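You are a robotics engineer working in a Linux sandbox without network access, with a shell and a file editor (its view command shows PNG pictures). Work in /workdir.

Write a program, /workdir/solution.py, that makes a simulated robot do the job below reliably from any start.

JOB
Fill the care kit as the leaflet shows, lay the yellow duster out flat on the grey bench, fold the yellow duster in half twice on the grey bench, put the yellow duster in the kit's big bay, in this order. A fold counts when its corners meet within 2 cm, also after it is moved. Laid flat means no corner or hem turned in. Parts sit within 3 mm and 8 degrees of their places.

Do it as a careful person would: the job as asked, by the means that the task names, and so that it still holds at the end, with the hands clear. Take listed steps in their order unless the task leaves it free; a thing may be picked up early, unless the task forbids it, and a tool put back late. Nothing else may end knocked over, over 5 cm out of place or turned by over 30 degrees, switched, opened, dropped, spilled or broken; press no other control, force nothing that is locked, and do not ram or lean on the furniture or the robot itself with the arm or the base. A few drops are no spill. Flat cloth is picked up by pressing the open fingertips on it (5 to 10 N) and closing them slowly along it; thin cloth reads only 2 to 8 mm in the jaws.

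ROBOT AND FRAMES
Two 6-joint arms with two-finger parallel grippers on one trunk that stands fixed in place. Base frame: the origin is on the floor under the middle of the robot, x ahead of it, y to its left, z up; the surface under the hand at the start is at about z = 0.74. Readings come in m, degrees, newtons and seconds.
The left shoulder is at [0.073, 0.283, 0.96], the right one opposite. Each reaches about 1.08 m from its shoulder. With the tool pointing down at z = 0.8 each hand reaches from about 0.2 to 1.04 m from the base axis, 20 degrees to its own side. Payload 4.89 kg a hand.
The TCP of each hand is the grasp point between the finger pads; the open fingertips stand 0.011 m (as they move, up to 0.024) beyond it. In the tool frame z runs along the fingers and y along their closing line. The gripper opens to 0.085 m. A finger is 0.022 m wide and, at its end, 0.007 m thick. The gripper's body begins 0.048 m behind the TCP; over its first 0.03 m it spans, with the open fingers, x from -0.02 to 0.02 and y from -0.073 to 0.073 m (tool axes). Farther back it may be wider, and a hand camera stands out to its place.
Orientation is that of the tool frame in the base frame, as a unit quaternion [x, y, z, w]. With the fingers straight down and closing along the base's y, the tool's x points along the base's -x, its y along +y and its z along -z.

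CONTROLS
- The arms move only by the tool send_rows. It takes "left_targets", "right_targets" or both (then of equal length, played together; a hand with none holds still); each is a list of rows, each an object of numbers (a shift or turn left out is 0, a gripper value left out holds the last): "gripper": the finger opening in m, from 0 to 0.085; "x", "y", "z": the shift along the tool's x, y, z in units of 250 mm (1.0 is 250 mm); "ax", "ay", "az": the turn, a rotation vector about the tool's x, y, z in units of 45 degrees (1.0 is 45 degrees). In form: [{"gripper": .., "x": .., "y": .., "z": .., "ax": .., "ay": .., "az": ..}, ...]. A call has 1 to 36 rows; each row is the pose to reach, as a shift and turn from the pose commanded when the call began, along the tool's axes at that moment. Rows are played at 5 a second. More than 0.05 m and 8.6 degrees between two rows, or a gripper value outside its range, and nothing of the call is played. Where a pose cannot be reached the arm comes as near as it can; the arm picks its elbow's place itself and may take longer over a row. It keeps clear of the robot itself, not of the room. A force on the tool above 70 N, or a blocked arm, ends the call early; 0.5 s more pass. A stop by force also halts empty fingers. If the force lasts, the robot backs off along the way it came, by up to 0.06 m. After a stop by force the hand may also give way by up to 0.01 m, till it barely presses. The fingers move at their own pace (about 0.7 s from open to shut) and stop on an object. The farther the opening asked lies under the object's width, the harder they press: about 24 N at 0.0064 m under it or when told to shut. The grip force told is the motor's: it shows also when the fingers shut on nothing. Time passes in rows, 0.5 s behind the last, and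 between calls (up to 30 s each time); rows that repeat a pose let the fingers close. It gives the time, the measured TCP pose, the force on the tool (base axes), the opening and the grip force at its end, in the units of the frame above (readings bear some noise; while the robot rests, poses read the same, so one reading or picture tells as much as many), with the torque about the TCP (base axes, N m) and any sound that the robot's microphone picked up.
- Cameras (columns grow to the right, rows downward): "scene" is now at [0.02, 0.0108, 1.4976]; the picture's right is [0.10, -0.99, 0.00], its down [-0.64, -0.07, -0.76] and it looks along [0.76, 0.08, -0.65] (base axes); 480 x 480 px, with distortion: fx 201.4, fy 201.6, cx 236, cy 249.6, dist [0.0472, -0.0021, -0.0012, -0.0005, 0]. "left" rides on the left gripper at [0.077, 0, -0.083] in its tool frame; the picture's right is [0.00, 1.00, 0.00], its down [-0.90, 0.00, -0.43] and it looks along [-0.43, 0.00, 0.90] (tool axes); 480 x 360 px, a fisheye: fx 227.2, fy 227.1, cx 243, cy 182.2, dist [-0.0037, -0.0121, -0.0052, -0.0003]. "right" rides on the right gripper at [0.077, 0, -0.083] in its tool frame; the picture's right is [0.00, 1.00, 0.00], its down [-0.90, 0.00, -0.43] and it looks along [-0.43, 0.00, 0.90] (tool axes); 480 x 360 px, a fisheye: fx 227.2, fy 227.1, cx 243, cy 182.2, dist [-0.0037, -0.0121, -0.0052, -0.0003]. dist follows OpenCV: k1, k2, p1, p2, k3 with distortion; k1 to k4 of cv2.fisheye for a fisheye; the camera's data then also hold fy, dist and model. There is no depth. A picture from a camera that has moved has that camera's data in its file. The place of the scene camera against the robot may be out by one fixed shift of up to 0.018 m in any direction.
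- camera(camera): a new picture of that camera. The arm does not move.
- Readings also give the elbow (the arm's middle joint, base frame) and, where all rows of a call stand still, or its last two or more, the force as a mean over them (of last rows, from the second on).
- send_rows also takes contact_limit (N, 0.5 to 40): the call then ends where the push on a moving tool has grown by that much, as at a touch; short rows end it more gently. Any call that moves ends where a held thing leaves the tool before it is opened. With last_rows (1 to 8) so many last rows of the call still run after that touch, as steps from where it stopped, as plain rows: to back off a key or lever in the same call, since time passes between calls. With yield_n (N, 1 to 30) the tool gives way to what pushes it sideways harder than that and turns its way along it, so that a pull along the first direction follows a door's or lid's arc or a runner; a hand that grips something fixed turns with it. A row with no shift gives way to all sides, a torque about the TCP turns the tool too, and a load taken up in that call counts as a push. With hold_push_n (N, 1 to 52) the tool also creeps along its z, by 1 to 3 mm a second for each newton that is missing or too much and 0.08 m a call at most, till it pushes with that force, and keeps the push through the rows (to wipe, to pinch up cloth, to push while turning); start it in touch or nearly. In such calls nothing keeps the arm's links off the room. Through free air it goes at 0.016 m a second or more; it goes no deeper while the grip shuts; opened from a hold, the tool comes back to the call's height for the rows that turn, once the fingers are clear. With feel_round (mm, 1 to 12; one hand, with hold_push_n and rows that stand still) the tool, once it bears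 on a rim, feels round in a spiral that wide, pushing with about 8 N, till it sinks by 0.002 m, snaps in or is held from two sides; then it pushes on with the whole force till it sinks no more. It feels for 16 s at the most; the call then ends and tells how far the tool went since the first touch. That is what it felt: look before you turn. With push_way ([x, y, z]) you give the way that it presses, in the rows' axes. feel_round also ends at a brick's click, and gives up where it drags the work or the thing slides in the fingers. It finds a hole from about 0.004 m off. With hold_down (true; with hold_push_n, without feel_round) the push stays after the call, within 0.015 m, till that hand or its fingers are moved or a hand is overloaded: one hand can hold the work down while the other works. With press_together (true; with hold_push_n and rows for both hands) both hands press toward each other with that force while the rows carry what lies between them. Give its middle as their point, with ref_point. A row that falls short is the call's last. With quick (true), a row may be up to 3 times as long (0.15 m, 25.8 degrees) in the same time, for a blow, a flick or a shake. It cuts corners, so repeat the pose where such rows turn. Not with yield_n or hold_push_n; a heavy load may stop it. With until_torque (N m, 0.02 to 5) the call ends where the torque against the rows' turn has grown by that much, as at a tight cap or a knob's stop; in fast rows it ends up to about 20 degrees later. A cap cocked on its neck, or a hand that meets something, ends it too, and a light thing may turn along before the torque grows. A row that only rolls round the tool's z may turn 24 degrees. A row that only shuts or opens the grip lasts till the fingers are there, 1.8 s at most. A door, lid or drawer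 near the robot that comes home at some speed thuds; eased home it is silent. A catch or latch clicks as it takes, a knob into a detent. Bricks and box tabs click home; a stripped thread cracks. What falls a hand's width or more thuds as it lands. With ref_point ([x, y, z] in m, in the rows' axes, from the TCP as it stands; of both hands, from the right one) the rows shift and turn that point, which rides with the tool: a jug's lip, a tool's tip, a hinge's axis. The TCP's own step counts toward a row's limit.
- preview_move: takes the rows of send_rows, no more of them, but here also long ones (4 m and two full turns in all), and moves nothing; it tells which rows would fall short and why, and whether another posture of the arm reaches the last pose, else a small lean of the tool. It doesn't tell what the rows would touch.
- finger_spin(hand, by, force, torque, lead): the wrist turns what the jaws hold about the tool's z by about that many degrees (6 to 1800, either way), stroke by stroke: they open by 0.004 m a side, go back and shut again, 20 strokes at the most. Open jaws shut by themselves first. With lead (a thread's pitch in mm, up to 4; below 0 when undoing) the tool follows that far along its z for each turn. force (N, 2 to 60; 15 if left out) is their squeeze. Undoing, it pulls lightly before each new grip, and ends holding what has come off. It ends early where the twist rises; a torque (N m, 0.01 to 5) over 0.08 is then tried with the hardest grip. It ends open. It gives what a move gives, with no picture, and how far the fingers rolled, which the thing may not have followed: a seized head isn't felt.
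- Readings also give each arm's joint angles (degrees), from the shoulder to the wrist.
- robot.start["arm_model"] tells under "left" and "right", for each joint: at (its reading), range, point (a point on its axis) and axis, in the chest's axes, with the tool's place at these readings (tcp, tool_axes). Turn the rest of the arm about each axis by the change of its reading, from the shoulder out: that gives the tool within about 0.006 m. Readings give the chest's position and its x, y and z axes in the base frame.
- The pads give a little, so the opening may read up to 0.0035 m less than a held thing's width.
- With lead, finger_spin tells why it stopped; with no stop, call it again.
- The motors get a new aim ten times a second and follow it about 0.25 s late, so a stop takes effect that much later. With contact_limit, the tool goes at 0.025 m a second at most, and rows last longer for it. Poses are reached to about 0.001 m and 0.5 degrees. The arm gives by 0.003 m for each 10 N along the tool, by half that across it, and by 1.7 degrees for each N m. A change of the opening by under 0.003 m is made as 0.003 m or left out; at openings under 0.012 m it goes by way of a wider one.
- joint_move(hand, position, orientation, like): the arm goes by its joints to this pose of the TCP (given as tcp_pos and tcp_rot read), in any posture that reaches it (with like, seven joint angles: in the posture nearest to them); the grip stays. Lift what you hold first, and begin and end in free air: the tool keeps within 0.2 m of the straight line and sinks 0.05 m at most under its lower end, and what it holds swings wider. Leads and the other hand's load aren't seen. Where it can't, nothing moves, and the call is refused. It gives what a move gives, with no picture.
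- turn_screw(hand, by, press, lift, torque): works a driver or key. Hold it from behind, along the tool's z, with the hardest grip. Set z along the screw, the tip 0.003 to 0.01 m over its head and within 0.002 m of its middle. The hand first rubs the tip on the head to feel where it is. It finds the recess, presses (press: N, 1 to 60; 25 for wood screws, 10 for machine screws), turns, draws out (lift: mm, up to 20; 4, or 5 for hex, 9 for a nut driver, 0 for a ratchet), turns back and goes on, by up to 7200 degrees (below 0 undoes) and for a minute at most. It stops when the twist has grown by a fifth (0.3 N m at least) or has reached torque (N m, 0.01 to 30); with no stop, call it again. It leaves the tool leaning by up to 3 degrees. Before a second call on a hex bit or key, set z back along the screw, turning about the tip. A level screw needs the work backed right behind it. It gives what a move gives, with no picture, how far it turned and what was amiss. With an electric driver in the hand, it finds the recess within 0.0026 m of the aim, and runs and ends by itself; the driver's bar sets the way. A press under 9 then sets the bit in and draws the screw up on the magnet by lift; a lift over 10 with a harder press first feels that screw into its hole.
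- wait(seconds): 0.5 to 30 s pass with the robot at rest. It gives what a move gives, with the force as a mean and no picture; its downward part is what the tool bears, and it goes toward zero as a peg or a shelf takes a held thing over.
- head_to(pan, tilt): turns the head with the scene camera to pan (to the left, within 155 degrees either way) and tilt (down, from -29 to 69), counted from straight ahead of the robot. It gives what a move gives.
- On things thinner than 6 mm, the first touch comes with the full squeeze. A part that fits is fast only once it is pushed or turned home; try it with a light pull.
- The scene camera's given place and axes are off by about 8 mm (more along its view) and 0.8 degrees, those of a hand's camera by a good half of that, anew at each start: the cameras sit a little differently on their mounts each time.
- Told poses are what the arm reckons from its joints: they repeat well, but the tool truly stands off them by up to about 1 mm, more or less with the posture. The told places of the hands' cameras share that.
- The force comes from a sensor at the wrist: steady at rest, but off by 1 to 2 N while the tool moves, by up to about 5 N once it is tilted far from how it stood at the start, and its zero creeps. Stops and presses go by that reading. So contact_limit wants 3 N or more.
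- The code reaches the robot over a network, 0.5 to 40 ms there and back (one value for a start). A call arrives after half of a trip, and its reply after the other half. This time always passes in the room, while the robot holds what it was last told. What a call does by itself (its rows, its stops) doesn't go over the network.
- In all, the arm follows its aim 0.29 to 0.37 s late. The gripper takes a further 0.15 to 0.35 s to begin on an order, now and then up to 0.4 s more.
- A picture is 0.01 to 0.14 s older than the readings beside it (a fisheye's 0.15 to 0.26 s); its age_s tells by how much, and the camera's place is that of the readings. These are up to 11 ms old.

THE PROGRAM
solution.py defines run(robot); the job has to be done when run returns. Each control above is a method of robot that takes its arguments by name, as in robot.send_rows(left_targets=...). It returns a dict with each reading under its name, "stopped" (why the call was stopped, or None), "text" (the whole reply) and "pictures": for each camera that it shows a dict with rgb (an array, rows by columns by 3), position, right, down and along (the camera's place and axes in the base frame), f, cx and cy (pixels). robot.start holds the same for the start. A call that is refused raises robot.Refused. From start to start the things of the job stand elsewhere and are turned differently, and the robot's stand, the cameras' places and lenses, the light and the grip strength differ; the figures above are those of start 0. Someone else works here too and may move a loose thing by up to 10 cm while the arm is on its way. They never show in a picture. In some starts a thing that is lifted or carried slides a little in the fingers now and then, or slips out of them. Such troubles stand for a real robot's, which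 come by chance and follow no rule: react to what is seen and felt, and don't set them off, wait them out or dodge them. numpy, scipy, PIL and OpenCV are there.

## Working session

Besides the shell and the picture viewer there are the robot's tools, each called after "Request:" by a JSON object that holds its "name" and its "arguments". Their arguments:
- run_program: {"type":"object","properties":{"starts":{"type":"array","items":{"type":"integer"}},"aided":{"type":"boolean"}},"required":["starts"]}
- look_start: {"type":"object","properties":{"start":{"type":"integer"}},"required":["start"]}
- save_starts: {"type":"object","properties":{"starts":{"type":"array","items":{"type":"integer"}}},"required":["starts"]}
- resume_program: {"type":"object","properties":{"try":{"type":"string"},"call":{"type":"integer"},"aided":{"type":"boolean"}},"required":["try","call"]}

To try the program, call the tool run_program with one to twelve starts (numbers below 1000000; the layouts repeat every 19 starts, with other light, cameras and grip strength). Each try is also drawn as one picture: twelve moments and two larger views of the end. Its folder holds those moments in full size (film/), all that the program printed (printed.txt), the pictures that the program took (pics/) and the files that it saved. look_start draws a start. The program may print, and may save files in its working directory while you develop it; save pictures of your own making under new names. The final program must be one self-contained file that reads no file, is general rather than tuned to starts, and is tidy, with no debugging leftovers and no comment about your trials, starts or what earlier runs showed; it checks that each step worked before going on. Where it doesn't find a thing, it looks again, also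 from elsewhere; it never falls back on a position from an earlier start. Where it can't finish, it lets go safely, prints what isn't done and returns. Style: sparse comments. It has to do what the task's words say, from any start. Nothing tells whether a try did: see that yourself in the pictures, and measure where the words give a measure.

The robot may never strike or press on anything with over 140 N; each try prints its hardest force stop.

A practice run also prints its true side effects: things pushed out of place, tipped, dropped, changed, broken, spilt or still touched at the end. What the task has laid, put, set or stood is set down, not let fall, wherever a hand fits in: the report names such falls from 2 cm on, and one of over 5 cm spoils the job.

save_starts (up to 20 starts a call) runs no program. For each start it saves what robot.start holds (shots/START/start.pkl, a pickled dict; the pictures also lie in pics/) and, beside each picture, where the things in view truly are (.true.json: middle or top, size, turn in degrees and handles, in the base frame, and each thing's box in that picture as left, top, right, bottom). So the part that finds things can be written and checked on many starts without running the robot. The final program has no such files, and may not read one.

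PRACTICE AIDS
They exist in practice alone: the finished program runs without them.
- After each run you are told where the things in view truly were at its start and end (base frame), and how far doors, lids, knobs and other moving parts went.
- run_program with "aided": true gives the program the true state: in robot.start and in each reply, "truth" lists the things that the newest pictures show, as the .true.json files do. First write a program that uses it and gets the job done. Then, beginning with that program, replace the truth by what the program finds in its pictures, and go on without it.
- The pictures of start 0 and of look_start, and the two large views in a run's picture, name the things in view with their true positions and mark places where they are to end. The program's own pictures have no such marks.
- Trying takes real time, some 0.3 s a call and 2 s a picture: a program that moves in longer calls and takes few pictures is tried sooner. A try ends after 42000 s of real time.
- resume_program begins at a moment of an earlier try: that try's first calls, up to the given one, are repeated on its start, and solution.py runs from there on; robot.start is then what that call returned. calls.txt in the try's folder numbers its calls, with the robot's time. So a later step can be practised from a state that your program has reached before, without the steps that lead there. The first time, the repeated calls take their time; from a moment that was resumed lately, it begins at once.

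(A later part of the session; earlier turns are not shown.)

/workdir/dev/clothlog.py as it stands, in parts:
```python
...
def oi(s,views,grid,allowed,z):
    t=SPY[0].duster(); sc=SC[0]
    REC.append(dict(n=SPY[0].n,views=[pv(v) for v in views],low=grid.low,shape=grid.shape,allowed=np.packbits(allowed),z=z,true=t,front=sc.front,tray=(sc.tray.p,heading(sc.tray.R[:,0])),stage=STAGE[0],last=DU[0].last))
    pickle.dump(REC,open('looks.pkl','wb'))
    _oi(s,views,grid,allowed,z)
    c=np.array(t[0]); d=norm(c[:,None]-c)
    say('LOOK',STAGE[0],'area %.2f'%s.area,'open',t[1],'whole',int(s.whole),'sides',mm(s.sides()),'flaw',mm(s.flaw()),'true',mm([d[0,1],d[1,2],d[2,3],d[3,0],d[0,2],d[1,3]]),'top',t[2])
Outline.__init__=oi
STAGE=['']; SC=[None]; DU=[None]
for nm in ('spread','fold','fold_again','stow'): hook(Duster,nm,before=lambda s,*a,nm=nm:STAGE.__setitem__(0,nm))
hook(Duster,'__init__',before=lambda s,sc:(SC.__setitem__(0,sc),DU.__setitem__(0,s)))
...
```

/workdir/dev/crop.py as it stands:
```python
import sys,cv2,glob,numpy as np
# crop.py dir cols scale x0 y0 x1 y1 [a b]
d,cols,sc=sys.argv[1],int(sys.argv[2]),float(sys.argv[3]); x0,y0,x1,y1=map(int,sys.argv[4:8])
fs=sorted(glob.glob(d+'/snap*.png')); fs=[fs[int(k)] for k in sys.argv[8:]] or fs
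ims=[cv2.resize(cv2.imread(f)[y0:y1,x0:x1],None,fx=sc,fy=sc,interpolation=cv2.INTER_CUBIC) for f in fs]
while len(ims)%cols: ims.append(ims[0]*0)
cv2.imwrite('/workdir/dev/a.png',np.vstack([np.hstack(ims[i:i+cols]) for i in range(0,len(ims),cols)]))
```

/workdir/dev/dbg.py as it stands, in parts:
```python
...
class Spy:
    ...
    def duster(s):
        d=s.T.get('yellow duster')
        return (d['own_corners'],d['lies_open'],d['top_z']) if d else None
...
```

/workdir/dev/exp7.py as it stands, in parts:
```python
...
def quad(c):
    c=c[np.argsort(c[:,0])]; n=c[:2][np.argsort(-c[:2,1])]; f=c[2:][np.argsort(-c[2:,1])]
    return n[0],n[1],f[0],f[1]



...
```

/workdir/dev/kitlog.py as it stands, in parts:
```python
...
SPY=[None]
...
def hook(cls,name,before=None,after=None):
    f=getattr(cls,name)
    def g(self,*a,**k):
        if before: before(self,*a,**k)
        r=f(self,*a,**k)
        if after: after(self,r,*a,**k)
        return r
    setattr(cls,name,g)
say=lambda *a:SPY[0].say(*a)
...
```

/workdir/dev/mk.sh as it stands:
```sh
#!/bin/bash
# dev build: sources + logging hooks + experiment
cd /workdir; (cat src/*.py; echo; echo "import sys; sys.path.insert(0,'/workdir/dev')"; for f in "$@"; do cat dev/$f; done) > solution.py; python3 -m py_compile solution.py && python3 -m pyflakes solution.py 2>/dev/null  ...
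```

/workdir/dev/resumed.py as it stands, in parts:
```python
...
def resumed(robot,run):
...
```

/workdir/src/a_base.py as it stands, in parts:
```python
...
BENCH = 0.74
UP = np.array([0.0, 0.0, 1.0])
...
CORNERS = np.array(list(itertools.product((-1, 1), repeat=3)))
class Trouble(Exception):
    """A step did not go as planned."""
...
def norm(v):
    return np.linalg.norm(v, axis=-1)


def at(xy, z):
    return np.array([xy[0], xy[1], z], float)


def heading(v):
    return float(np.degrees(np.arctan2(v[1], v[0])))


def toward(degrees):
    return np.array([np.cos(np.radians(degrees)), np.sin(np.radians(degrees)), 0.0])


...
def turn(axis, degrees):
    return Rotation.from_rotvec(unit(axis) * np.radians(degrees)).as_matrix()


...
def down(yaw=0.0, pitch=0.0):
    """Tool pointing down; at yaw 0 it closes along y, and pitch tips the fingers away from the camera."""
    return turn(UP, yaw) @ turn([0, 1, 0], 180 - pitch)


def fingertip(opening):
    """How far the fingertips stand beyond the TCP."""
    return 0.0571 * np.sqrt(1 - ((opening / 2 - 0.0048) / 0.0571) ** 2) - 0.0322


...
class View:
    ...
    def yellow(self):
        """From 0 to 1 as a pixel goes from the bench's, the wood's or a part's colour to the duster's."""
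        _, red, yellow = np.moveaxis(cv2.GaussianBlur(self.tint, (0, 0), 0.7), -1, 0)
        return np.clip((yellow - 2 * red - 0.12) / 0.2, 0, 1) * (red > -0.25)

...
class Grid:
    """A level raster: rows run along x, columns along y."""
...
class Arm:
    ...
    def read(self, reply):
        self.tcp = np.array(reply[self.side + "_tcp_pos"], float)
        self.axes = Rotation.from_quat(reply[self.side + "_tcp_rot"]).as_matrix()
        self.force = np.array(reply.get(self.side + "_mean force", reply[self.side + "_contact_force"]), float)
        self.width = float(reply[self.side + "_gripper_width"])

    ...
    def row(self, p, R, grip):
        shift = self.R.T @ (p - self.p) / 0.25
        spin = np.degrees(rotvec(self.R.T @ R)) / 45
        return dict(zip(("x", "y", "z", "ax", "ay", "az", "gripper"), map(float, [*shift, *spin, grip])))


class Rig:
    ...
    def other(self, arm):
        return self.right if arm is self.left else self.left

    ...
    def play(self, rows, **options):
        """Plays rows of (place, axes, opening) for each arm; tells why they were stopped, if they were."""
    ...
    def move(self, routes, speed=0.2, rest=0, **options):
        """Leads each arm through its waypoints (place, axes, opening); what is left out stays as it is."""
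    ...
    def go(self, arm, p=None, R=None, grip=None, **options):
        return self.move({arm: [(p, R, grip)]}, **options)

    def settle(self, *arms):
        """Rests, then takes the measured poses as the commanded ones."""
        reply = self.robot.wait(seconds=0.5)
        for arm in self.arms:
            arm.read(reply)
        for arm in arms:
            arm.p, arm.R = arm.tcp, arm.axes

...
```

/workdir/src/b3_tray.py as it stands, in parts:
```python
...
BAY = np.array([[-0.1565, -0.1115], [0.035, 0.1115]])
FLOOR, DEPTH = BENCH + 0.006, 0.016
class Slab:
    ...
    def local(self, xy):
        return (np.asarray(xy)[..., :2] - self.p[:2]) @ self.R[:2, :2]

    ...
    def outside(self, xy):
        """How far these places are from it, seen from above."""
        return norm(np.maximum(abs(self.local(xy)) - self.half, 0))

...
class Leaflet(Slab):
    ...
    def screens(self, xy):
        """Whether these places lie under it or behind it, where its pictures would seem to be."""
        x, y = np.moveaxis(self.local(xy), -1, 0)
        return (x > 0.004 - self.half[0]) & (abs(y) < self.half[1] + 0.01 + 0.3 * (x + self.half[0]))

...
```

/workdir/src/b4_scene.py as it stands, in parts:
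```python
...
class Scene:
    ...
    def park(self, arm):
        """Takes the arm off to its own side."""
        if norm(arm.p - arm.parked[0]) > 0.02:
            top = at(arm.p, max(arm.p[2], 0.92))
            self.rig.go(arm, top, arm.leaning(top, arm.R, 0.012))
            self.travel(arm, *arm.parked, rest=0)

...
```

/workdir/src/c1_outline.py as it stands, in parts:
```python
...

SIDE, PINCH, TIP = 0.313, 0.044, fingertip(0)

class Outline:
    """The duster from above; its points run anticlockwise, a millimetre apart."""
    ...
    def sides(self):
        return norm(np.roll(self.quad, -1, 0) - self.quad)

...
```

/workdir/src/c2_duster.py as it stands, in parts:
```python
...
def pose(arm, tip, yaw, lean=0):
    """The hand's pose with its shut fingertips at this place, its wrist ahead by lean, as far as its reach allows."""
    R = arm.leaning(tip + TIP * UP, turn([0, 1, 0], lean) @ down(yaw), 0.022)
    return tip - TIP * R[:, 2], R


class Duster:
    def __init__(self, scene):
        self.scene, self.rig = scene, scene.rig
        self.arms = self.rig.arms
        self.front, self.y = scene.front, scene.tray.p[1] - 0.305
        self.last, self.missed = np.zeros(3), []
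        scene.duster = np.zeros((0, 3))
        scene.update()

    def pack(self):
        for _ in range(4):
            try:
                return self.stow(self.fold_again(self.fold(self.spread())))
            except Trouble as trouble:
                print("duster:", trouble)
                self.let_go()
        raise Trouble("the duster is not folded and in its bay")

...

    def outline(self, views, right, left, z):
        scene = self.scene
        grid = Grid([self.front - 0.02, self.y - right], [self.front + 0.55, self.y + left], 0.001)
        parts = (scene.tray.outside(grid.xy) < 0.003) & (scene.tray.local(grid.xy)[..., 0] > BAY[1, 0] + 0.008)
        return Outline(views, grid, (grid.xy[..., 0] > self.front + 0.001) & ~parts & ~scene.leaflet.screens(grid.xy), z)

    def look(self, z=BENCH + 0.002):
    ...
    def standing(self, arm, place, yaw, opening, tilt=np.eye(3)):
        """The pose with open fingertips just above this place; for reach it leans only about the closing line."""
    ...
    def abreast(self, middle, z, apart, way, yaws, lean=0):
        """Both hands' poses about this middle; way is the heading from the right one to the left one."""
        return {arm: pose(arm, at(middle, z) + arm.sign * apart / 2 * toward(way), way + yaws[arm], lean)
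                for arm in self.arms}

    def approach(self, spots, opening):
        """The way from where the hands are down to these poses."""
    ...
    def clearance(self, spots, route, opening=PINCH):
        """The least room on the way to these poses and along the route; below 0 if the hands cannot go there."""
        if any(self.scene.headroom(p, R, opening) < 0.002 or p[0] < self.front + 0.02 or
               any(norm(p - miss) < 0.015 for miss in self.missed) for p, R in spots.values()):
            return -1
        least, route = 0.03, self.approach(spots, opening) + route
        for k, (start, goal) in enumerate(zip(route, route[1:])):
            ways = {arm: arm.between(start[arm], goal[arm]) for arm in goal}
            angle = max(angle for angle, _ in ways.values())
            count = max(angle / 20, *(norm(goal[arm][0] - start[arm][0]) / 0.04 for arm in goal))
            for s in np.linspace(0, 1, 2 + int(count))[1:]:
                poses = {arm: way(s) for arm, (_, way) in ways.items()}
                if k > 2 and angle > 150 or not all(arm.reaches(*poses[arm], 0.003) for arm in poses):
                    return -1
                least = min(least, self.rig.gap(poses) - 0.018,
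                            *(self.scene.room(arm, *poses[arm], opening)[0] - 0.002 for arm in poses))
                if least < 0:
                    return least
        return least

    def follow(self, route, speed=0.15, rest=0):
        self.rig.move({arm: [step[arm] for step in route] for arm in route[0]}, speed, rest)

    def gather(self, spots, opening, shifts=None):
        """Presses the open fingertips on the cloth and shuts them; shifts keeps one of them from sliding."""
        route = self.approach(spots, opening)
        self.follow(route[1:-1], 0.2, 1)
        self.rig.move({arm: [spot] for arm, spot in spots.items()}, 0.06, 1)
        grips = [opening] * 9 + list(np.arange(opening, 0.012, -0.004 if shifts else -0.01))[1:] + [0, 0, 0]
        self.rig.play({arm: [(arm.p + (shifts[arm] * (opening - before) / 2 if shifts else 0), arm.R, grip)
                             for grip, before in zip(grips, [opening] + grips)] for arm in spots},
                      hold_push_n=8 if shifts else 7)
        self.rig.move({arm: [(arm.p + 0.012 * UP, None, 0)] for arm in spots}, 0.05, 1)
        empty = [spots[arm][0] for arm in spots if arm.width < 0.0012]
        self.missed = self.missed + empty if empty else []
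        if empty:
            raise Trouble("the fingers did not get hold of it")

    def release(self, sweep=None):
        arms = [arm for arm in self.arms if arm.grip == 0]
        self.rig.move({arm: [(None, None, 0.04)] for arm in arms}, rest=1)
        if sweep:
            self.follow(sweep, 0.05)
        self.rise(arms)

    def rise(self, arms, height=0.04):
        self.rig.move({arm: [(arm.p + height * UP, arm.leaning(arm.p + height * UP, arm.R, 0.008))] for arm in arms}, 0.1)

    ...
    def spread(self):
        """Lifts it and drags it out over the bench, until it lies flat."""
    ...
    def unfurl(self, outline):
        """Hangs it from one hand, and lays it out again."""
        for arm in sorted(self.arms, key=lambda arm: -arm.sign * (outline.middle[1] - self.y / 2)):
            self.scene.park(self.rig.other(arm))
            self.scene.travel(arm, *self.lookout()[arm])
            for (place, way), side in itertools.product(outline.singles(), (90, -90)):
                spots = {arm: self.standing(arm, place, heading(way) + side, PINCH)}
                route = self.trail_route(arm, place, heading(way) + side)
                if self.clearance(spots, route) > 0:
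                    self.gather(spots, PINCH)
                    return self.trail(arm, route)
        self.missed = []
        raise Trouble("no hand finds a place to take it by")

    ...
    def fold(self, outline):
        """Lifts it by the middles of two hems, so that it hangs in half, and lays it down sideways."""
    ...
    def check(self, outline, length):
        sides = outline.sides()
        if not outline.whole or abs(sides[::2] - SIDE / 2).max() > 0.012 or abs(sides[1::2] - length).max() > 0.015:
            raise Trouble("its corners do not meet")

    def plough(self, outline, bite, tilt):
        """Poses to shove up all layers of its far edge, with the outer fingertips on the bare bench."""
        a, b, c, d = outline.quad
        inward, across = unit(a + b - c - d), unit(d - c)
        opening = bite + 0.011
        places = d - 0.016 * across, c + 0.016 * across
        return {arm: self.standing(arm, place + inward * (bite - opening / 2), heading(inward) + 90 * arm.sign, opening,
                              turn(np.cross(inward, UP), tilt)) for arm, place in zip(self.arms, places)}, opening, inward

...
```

View /workdir/dev/a.png

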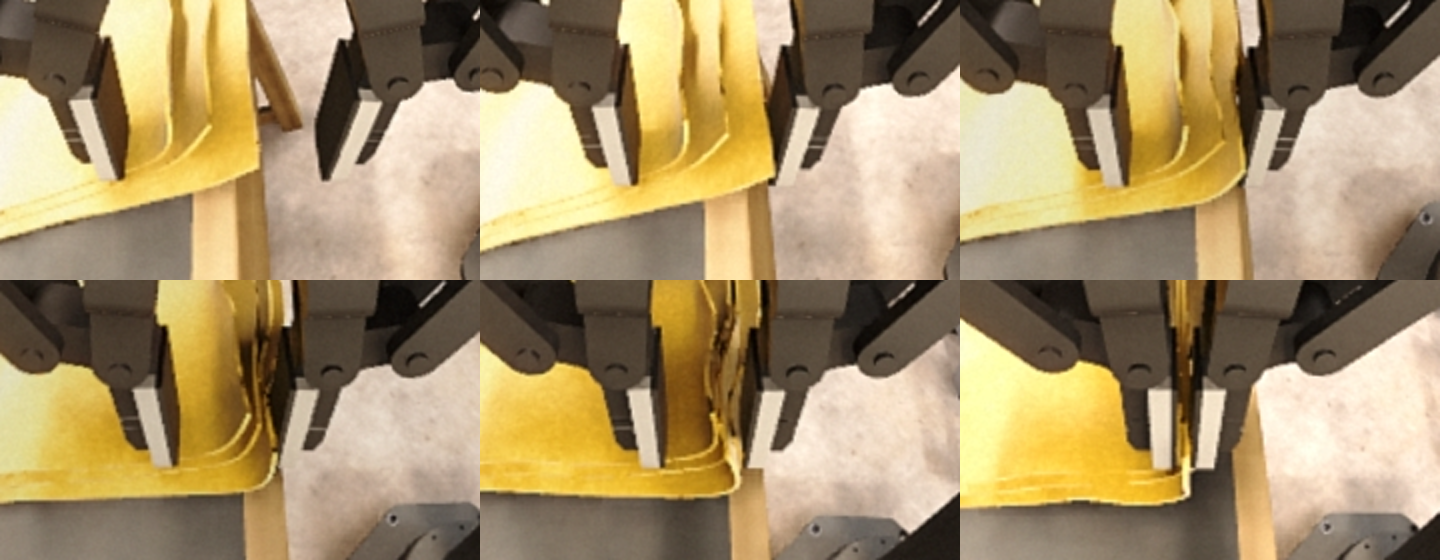

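```bash
cd /workdir; cat > dev/exp21.py <<'E'
@quiet
def run(robot):
    d=resumed(robot,'036_start34'); rig=d.rig; L=rig.left
    p,R=pose(L,np.array([d.front-.04,.24,.73]),-90); rig.go(L,p+.08*UP,R,.014); rig.go(L,p,speed=.06,rest=3); rig.settle(L); rig.go(L,p+[.04,0,0],speed=.01,contact_limit=6); rig.settle(L)
    say('face at',L.tcp[0]+.007+.0075,d.front,L.force); rig.go(L,L.p+[-.01,0,0]); rig.go(L,L.p+.08*UP)
    def P(arm,I,w,tilt,yaw=0):
        R=turn(UP,yaw)@turn([0,-1,0],tilt)@down(-90*arm.sign)
        return I-R[:,2]*fingertip(w)-R[:,1]*arm.sign*w/2,R
    rig.move({a:[P(a,np.array([.5,a.sign*.2,.85]),.05,0)] for a in rig.arms})
    for a in rig.arms:
        for y in (-.2,-.1,0,.1,.2):
            rows=[a.row(*P(a,np.array([.377,y,.743]),.056,t),.056) for t in (0,8,12,16,20,24,28)]
            o=rig.other(a); r=robot.preview_move(**{a.side+'_targets':rows,o.side+'_targets':[o.row(*P(o,np.array([.377,y-a.sign*.125,.743]),.056,t),.056) for t in (0,8,12,16,20,24,28)]}) if a is L else None
            if r: print(y,r['text'][:500])
E
cd dev; ./mk.sh kitlog.py clothlog.py resumed.py exp21.py
```

```text
(no output)
```

Request:
{"name": "resume_program", "arguments": {"try": "036_start34", "call": 120, "aided": true}}

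```text
start 34: the program ran to its end; ended at 332 s after 13 calls; force stops 0; side effects: none; picture: runs/048_start34/film.png
truly, at the start (base frame, m): green wax tin middle [0.665, -0.286, 0.766], turned 21.0 degrees; red wax tin middle [0.477, -0.132, 0.766], turned -179.0 degrees; oil bottle middle [0.82, -0.216, 0.757], turned 90.0 degrees; cream filler stick middle [0.5, -0.277, 0.783], turned -90.0 degrees; orange filler stick middle [0.52, -0.223, 0.783], turned -90.0 degrees; brown filler stick middle [0.605, -0.153, 0.783], turned -90.0 degrees; black filler stick middle [0.595, -0.215, 0.783], turned -90.0 degrees; round wax brush middle [0.745, -0.151, 0.788], turned -141.0 degrees; yellow duster middle [0.579, 0.161, 0.761], its own corners [[0.636, 0.185, 0.741], [0.66, 0.102, 0.741], [0.574, 0.181, 0.803], [0.603, 0.251, 0.741]], 20% lying open; grey bench top [0.745, 0.11, 0.74], turned -90.0 degrees; kit's big bay top [0.544, 0.435, 0.746], turned -90.0 degrees; care kit tray middle [0.605, 0.435, 0.751], turned -90.0 degrees; polish parts board middle [0.605, -0.215, 0.744], turned -90.0 degrees
truly, at the end (base frame, m): green wax tin middle [0.665, -0.286, 0.766], turned 21.0 degrees; red wax tin middle [0.477, -0.132, 0.766], turned -179.0 degrees; oil bottle middle [0.82, -0.216, 0.757], turned 90.0 degrees; cream filler stick middle [0.5, -0.277, 0.783], turned -90.0 degrees; orange filler stick middle [0.52, -0.223, 0.783], turned -90.0 degrees; brown filler stick middle [0.605, -0.153, 0.783], turned -90.0 degrees; black filler stick middle [0.595, -0.215, 0.783], turned -90.0 degrees; round wax brush middle [0.745, -0.151, 0.788], turned -141.0 degrees; yellow duster middle [0.504, 0.032, 0.744], its own corners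 [[0.428, 0.105, 0.741], [0.441, 0.1, 0.757], [0.437, 0.102, 0.752], [0.428, 0.114, 0.744]], 27% lying open; grey bench top [0.745, 0.11, 0.74], turned -90.0 degrees; kit's big bay top [0.544, 0.435, 0.746], turned -90.0 degrees; polish parts board middle [0.605, -0.215, 0.744], turned -90.0 degrees; care kit tray middle [0.605, 0.435, 0.751], turned -90.0 degrees
```

```bash
cd /workdir; cat runs/048_start34/log.txt | cut -c1-520
```

```text
   [4] send_rows: stop stopped in row 11 (left hand): the force on the tool changed[[0.3795, 0.2404, 0.7559]]
[5 328s 8r] face at 0.39380000000000004 0.405 [-3.05  0.37  1.05]
-0.2 right hand would fall short: row 3, 4, 5, 6, 7 (row 3: the arm would meet the robot's body; short by 0.004 m and 7.0 degrees; another posture of the arm reaches the last pose)
-0.1 right hand would fall short: row 6, 7 (row 6: the arm would meet the robot's body; short by 0.002 m and 4.0 degrees; no clear posture reaches the last pose from here; it does with the tool turned by [-13.0, 0.0, -7.0] degrees about the base axes)
0 every row is in reach
0.1 every row is in reach
0.2 every row is in reach
```

```bash
cd /workdir; cp src/c2_duster.py dev/c2_plough_version.py; python3 - <<'E'
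s=open('src/c2_duster.py').read()
i=s.index('    def plough(self')
s=s[:i]+'''    def scoop(self, outline):
        """Draws its near edge out over the bench's, where a finger gets below all layers and turns them up into the jaws."""
        a, b, c, d = outline.quad
        apart, way = norm(a - b) - 0.032, heading(a - b)
        middle = at((a + b) / 2 + BITE * toward(way - 90), BENCH + 0.009)
        spots = {arm: scooping(arm, middle + arm.sign * apart / 2 * toward(way), 0.056, 0, way) for arm in self.arms}
        if self.clearance(spots, []) < 0:
            raise Trouble("the hands have no room at its near edge")
        self.press(spots, 0.056)
        middle[0] = self.front - TRIM + BITE - 0.018
        heels = {arm: at(middle + [0, arm.sign * apart / 2, 0], middle[2] + arm.p[2] - spots[arm][0][2]) for arm in spots}
        self.follow([{arm: scooping(arm, heel, 0.056, 0) for arm, heel in heels.items()}], 0.04)
        grips, dips = np.array([(56, 0), (56, 12), (56, 23), (50, 23), (44, 23), (38, 23), (35, 19), (32, 15), (29, 10),
                                (29, 3), (26, -3), (23, -5), (20, -5), (17, -4), (14, -2), (9, 0), (4, 0)]).T
        times = np.arange(0, len(grips), 0.5)
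        rows = [(np.interp(t, range(len(grips)), grips) / 1000, np.interp(t, range(len(grips)), dips),
                 grips[min(int(t) + 1, len(grips) - 1)] / 1000) for t in times]
        self.rig.play({arm: [(*scooping(arm, heel, width, dip), grip * (grip > 0.012)) for width, dip, grip in rows]
                       for arm, heel in heels.items()})
        self.lift(spots)
        return middle, apart

    def carry(self, middle, apart, steps, way=90):
        """The route of both hands with a scooped edge; the steps are (ahead of this middle, height)."""
        yaws = dict(zip(self.arms, (-180, 0)))
        return [self.abreast(middle + ahead * toward(way - 90), z, apart, way, yaws) for ahead, z in steps]

    def fold_again(self, outline):
        """Takes the near end over to the far one."""
        middle, apart = self.scoop(outline)
        length = outline.sides()[1::2].mean()
        self.follow(self.carry(middle, apart, [(0.03, 0.795), (0.115, 0.84)]), 0.08, 2)
        grid = Grid(middle + [length - BITE - 0.08, -0.13, 0], middle + [length - BITE + 0.03, 0.13, 0], 0.001)
        _, _, c, d = Outline([self.rig.look(arm) for arm in self.arms], grid, self.bare(grid), BENCH + 0.003).quad
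        if abs(norm(d - c) - SIDE / 2) > 0.02:
            raise Trouble("its far end does not lie flat")
        route = self.carry((c + d) / 2, apart, [(-BITE - 0.03, 0.795), (-BITE - 0.004, 0.76), (-BITE, 0.749),
                                                (0.015 - BITE, 0.756), (0.04 - BITE, 0.79)], heading(d - c))
        self.follow(route[:3], 0.06, 1)
        self.release(route[3:])
        outline = self.look(BENCH + 0.007)
        self.check(outline, SIDE / 2)
        return outline

    def turn_round(self, outline):
        """Presses on its middle and swings it round, so that the open edge comes to the front."""
        a, b, c, d = outline.quad
        arm, yaw = self.rig.left, heading(a + d - b - c)
        self.scene.park(self.rig.right)
        spots = {arm: self.standing(arm, outline.middle, yaw, 0.075)}
        if self.clearance(spots, [], 0.075) < 0:
            raise Trouble("the hand has no room to turn it")
        self.press(spots, 0.075)
        place = at([self.front + 0.12, self.y], arm.p[2])
        self.rig.move({arm: [(place,), (place, down(0)), (place, down(-90))]}, 0.05, 1)
        self.rise([arm])
        outline = self.look(BENCH + 0.007)
        self.check(outline, SIDE / 2)
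        return outline

    def stow(self, outline):
        """Takes it by its open edge, and lays it into the bay from the far side."""
        tray = self.scene.tray
        middle, apart = self.scoop(outline)
        self.follow(self.carry(middle, apart, [(0.03, 0.81), (0.11, 0.895)]), 0.08)
        route = self.carry(tray.place((BAY[0, 0], 0), 0), apart, [
            (0.13, 0.895), (0.178, 0.885), (0.172, 0.855), (0.1, 0.81), (0.065, 0.775), (0.055, 0.757),
            (0.045, 0.765), (0.02, 0.8)], heading(tray.R[:, 1]))
        self.follow(route[:2], 0.1, 2)
        self.follow(route[2:6], 0.06, 1)
        self.release(route[6:])
        self.follow([route[0]])
        self.scene.park(self.rig.right)
        views = self.scene.views(self.rig.left, [(tray.place((-0.02, 0), 0), 0, 0.25)])
        return self.outline(views, 0, 0.5, FLOOR + 0.007)
'''
s=s.replace('''class Duster:
''','''def scooping(arm, heel, opening, dip, way=90):
    """The hand's pose with its far fingertip at heel, and the near one lower by the angle dip."""
    R = turn(toward(way), -dip) @ down(way - 90 - 90 * arm.sign)
    return heel - fingertip(opening) * R[:, 2] - arm.sign * opening / 2 * R[:, 1], R


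class Duster:
''')
s=s.replace('''    def outline(self, views, right, left, z):
        scene = self.scene
        grid = Grid([self.front - 0.02, self.y - right], [self.front + 0.55, self.y + left], 0.001)
        parts = (scene.tray.outside(grid.xy) < 0.003) & (scene.tray.local(grid.xy)[..., 0] > BAY[1, 0] + 0.008)
        return Outline(views, grid, (grid.xy[..., 0] > self.front + 0.001) & ~parts & ~scene.leaflet.screens(grid.xy), z)
''','''    def bare(self, grid):
        """Where nothing but the duster is yellow."""
        tray = self.scene.tray
        parts = (tray.outside(grid.xy) < 0.003) & (tray.local(grid.xy)[..., 0] > BAY[1, 0] + 0.008)
        return (grid.xy[..., 0] > self.front + 0.001) & ~parts & ~self.scene.leaflet.screens(grid.xy)

    def outline(self, views, right, left, z):
        grid = Grid([self.front - 0.02, self.y - right], [self.front + 0.55, self.y + left], 0.001)
        return Outline(views, grid, self.bare(grid), z)
''')
old=s[s.index('    def gather(self'):s.index('    def release(self')]
s=s.replace(old,'''    def descend(self, spots, opening):
        self.follow(self.approach(spots, opening)[1:-1], 0.2, 1)
        self.follow([spots], 0.06, 1)

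    def press(self, spots, opening):
        """Bears on the cloth with some ten newtons."""
        self.descend(spots, opening)
        self.rig.play({arm: [(arm.p, arm.R, opening)] * 12 for arm in spots}, hold_push_n=8)
        self.rig.move({arm: [(arm.p - UP * np.clip(0.0003 * (10 - arm.force[2]), 0, 0.002),)] for arm in spots})

    def gather(self, spots):
        """Presses the open fingertips on the cloth and shuts them."""
        self.descend(spots, PINCH)
        grips = [PINCH] * 9 + [0.034, 0.024, 0.014, 0, 0, 0]
        self.rig.play({arm: [(arm.p, arm.R, grip) for grip in grips] for arm in spots}, hold_push_n=7)
        self.lift(spots)

    def lift(self, spots):
        self.rig.move({arm: [(arm.p + 0.012 * UP, None, 0)] for arm in spots}, 0.05, 1)
        empty = [spots[arm][0] for arm in spots if arm.width < 0.0012]
        self.missed = self.missed + empty if empty else []
        if empty:
            raise Trouble("the fingers did not get hold of it")

''')
s=s.replace('self.gather(spots, PINCH)','self.gather(spots)').replace("p[0] < self.front + 0.02 or","p[0] < self.front + 0.012 or")
s=s.replace("self.stow(self.fold_again(self.fold(self.spread())))","self.stow(self.turn_round(self.fold_again(self.fold(self.spread()))))")
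open('src/c2_duster.py','w').write(s)
s=open('src/c1_outline.py').read()
s=s.replace("SIDE, PINCH, TIP = 0.313, 0.044, fingertip(0)","SIDE, PINCH, BITE, TIP = 0.313, 0.044, 0.04, fingertip(0)\nTRIM = 0.012")
open('src/c1_outline.py','w').write(s)
s=open('dev/clothlog.py').read()
s=s.replace("('spread','fold','fold_again','stow')","('spread','fold','fold_again','turn_round','stow')")
s=s.replace("'top',t[2])","'top',t[2],'' if STAGE[0]=='spread' else '\\n      CORNERS %s quad %s'%(np.round(c*1000).astype(int).tolist(),np.round(s.quad[:,:2]*1000).astype(int).tolist()))")
open('dev/clothlog.py','w').write(s)
E
cat > dev/snaphooks.py <<'E'
NS=[0]
def snap(tag,cams=('left','right')):
    spy=SPY[0]; ims=[]
    for c in cams:
        rgb=np.asarray(spy.camera(camera=c)['pictures'][c]['rgb']); ims.append(rgb[::-1,::-1] if c!='scene' else rgb[60:420])
    t=spy.duster(); c=np.array(t[0]); say('SNAP',tag,np.round(c*1000).astype(int).tolist(),t[1:],[a.width for a in DU[0].arms],[np.round((a.tcp+TIP*a.axes[:,2])*1000).astype(int).tolist() for a in DU[0].arms])
    im=np.ascontiguousarray(np.vstack(ims)[...,::-1]); cv2.putText(im,tag,(115,50),0,.6,(0,255,0),2); cv2.imwrite('snap%02d.png'%NS[0],im); NS[0]+=1
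hook(Duster,'scoop',after=lambda s,r,o:snap('scooped'))
hook(Duster,'release',before=lambda s,*a:STAGE[0] in('fold_again','stow') and snap('laid'))
E
python3 - <<'E'
s=open('/workdir/dev/resumed.py').read(); open('/workdir/dev/resumed.py','w').write(s[:s.index('NS=[0]')])
E
cat > dev/exp22.py <<'E'
@quiet
def run(robot):
    d=resumed(robot,'036_start34'); STAGE[0]='fold'
    d.check=lambda *a:None
    d.stow(d.turn_round(d.fold_again(d.look(BENCH+.004))))
E
cd dev; ./mk.sh kitlog.py clothlog.py resumed.py snaphooks.py exp22.py; cat cplan.py | head -40
```

```text
from plan import *
# offline check of the cloth routes with ideal outlines
def rect(sc,x0,x1,y0,y1,yaw=0):
    g=Grid([sc.front-.02,sc.end-1.1],[sc.front+.5,sc.end-.3],.001); c=np.array([x0+x1,y0+y1])/2
    m=(abs((g.xy-c)@turn(UP,yaw)[:2,:2])<np.array([x1-x0,y1-y0])/2).all(-1)
    g.mosaic=lambda *a:(m*1.,np.ones(m.shape)); return Outline([],g,np.ones(m.shape,bool),.742)
if __name__=='__main__':
  for i in map(int,sys.argv[1:]):
    import io,contextlib
    with contextlib.redirect_stdout(io.StringIO()): sc=mock(i)
    Kit(sc); sc.parts={n:sc.tray.seated(n) for n in HOLES}; d=Duster(sc); f=sc.front; out=[]
    def home():
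        for a,(p,R,g) in d.lookout().items(): a.p,a.R=p,R
    log=[]; cl=Duster.clearance
    d.clearance=lambda *a:log.append(cl(d,*a)) or log[-1]
    def stop(spots,*a): raise StopIteration(spots)
    d.gather=stop
    y=np.clip(0,d.y-.09,d.y+.09)
    for nm,o in (('fold',rect(sc,f+.02,f+.333,d.y-.157,d.y+.157)),('fold_again',rect(sc,f+.02,f+.333,y-.078,y+.078)),('stow',rect(sc,f+.02,f+.177,y-.078,y+.078))):
        home(); log.clear()
        try: getattr(d,nm)(o)
        except StopIteration as e: out.append('%s %.3f %s'%(nm,max(log),[ang(R) for p,R in e.value.values()]))
        except Trouble: out.append('%s FAIL %.3f'%(nm,max(log)))
    res=''
    for yaw in (0,30,60):
        o=rect(sc,f+.03,f+.33,d.y-.15,d.y+.15,yaw); opts=o.pairs(np.zeros(3))
        for op in [op for op in opts if op[2]]:
            home(); o.pairs=lambda *a:[op]
            r=d.choose_drag(o); res+='(%d)'%heading(-op[1]) if not r else 'A' if r[-1] else 'T'
        res+=' '
    print(i,*out,res)
```

Request:
{"name": "resume_program", "arguments": {"try": "036_start34", "call": 109, "aided": true}}

```text
start 34: the program ran to its end; ended at 359 s after 33 calls; force stops 0; side effects: none; picture: runs/049_start34/film.png
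truly, at the start (base frame, m): green wax tin middle [0.665, -0.286, 0.766], turned 21.0 degrees; red wax tin middle [0.477, -0.132, 0.766], turned -179.0 degrees; oil bottle middle [0.82, -0.216, 0.757], turned 90.0 degrees; cream filler stick middle [0.5, -0.277, 0.783], turned -90.0 degrees; orange filler stick middle [0.52, -0.223, 0.783], turned -90.0 degrees; brown filler stick middle [0.605, -0.153, 0.783], turned -90.0 degrees; black filler stick middle [0.595, -0.215, 0.783], turned -90.0 degrees; round wax brush middle [0.745, -0.151, 0.788], turned -141.0 degrees; yellow duster middle [0.579, 0.161, 0.761], its own corners [[0.636, 0.185, 0.741], [0.66, 0.102, 0.741], [0.574, 0.181, 0.803], [0.603, 0.251, 0.741]], 20% lying open; grey bench top [0.745, 0.11, 0.74], turned -90.0 degrees; kit's big bay top [0.544, 0.435, 0.746], turned -90.0 degrees; care kit tray middle [0.605, 0.435, 0.751], turned -90.0 degrees; polish parts board middle [0.605, -0.215, 0.744], turned -90.0 degrees
truly, at the end (base frame, m): green wax tin middle [0.665, -0.286, 0.766], turned 21.0 degrees; red wax tin middle [0.477, -0.132, 0.766], turned -179.0 degrees; oil bottle middle [0.82, -0.216, 0.757], turned 90.0 degrees; cream filler stick middle [0.5, -0.277, 0.783], turned -90.0 degrees; orange filler stick middle [0.52, -0.223, 0.783], turned -90.0 degrees; brown filler stick middle [0.605, -0.153, 0.783], turned -90.0 degrees; black filler stick middle [0.595, -0.215, 0.783], turned -90.0 degrees; round wax brush middle [0.745, -0.151, 0.788], turned -141.0 degrees; yellow duster middle [0.524, 0.128, 0.744], its own corners [[0.465, 0.058, 0.76], [0.451, 0.053, 0.741], [0.454, 0.05, 0.742], [0.449, 0.051, 0.745]], 27% lying open; grey bench top [0.745, 0.11, 0.74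], turned -90.0 degrees; kit's big bay top [0.544, 0.435, 0.746], turned -90.0 degrees; care kit tray middle [0.605, 0.435, 0.751], turned -90.0 degrees; polish parts board middle [0.605, -0.215, 0.744], turned -90.0 degrees; care kit leaflet middle [0.932, 0.093, 0.873], turned -82.0 degrees
```

```bash
cd /workdir; cat runs/049_start34/log.txt | cut -c1-230; python3 dev/crop.py runs/049_start34 5 1.1 110 30 380 590
```

```text
[3 294s 4r] LOOK fold area 0.51 open 0.51 whole 1 sides [161.0, 313.4, 158.2, 317.3] flaw [6.0, 9.0] true [316.0, 5.7, 311.0, 9.1, 312.1, 315.0] top 0.756 
      CORNERS [[420, 101, 741], [736, 105, 741], [732, 109, 741], [421, 110, 742]] quad [[419, 113], [422, -48], [736, -42], [737, 116]]
[6 302s 24r]   pinch z [0.7611 0.7605] [0.0568, 0.0568] [[0.1, 0.9, 5.9], [0.6, -1.0, 6.0]]
[12 315s 85r] SNAP scooped [[412, 101, 749], [690, 102, 741], [685, 106, 741], [412, 108, 783]] (0.44, 0.783) [0.0027, 0.0116] [[412, 98, 750], [412, -31, 748]]
[15 318s 103r] LOOK fold_again area 0.12 open 0.3 whole 0 sides [153.2, 79.7, 147.2, 78.8] flaw [3.3, 2.8] true [186.1, 6.5, 200.4, 33.7, 181.3, 205.0] top 0.869 
      CORNERS [[530, 101, 836], [690, 102, 741], [685, 106, 742], [530, 108, 869]] quad [[610, 112], [610, -42], [690, -43], [689, 104]]
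[18 322s 123r] SNAP laid [[649, 98, 751], [691, 102, 743], [687, 103, 755], [649, 104, 785]] (0.26, 0.785) [0.0032, 0.0116] [[650, 94, 752], [650, -35, 749]]
[18 322s 123r]   release apart 0.129 [0.0032, 0.0116]
[24 330s 144r] LOOK fold_again area 0.26 open 0.26 whole 1 sides [165.7, 158.3, 160.8, 155.5] flaw [3.1, 5.5] true [27.5, 4.4, 5.9, 26.4, 25.7, 4.9] top 0.762 
      CORNERS [[674, 98, 762], [691, 103, 741], [688, 106, 742], [693, 105, 745]] quad [[536, 117], [531, -49], [689, -53], [692, 107]]
[29 348s 169r]   pinch z [0.7571] [0.0763] [[-0.9, 1.2, 6.7]]
   [33] send_rows: stopped in row 2 (left hand): the held thing left the tool; the commanded pose is now the measured one
[33 359s 221r]   SHORT stopped in row 2 (left hand): the held thing left the tool; the commanded pose is now the measured one [('left', array([0.5238, 0.1295, 0.7926]), array([0.525 , 0.1296, 0.7961]), -72, np.float64(0.0))] gap 0
Traceback (most recent call last):
  File "/workdir/dev/dbg.py", line 7, in run
    try: f(robot)
         ~^^^^^^^
  File "solution.py", line 1921, in run
    d.stow(d.turn_round(d.fold_again(d.look(BENCH+.004))))
           ~~~~~~~~~~~~^^^^^^^^^^^^^^^^^^^^^^^^^^^^^^^^^^
  File "solution.py", line 1847, in g
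    r=f(self,*a,**k)
  File "solution.py", line 1814, in turn_round
    self.rise([arm])
    ~~~~~~~~~^^^^^^^
  File "solution.py", line 1606, in rise
    self.rig.move({arm: [(arm.p + height * UP, arm.leaning(arm.p + height * UP, arm.R, 0.008))] for arm in arms}, 0.1)
    ~~~~~~~~~~~~~^^^^^^^^^^^^^^^^^^^^^^^^^^^^^^^^^^^^^^^^^^^^^^^^^^^^^^^^^^^^^^^^^^^^^^^^^^^^^^^^^^^^^^^^^^^^^^^^^^^^^
  File "solution.py", line 370, in move
    raise Trouble(stopped)
<run_path>.Trouble: stopped in row 2 (left hand): the held thing left the tool; the commanded pose is now the measured one
```

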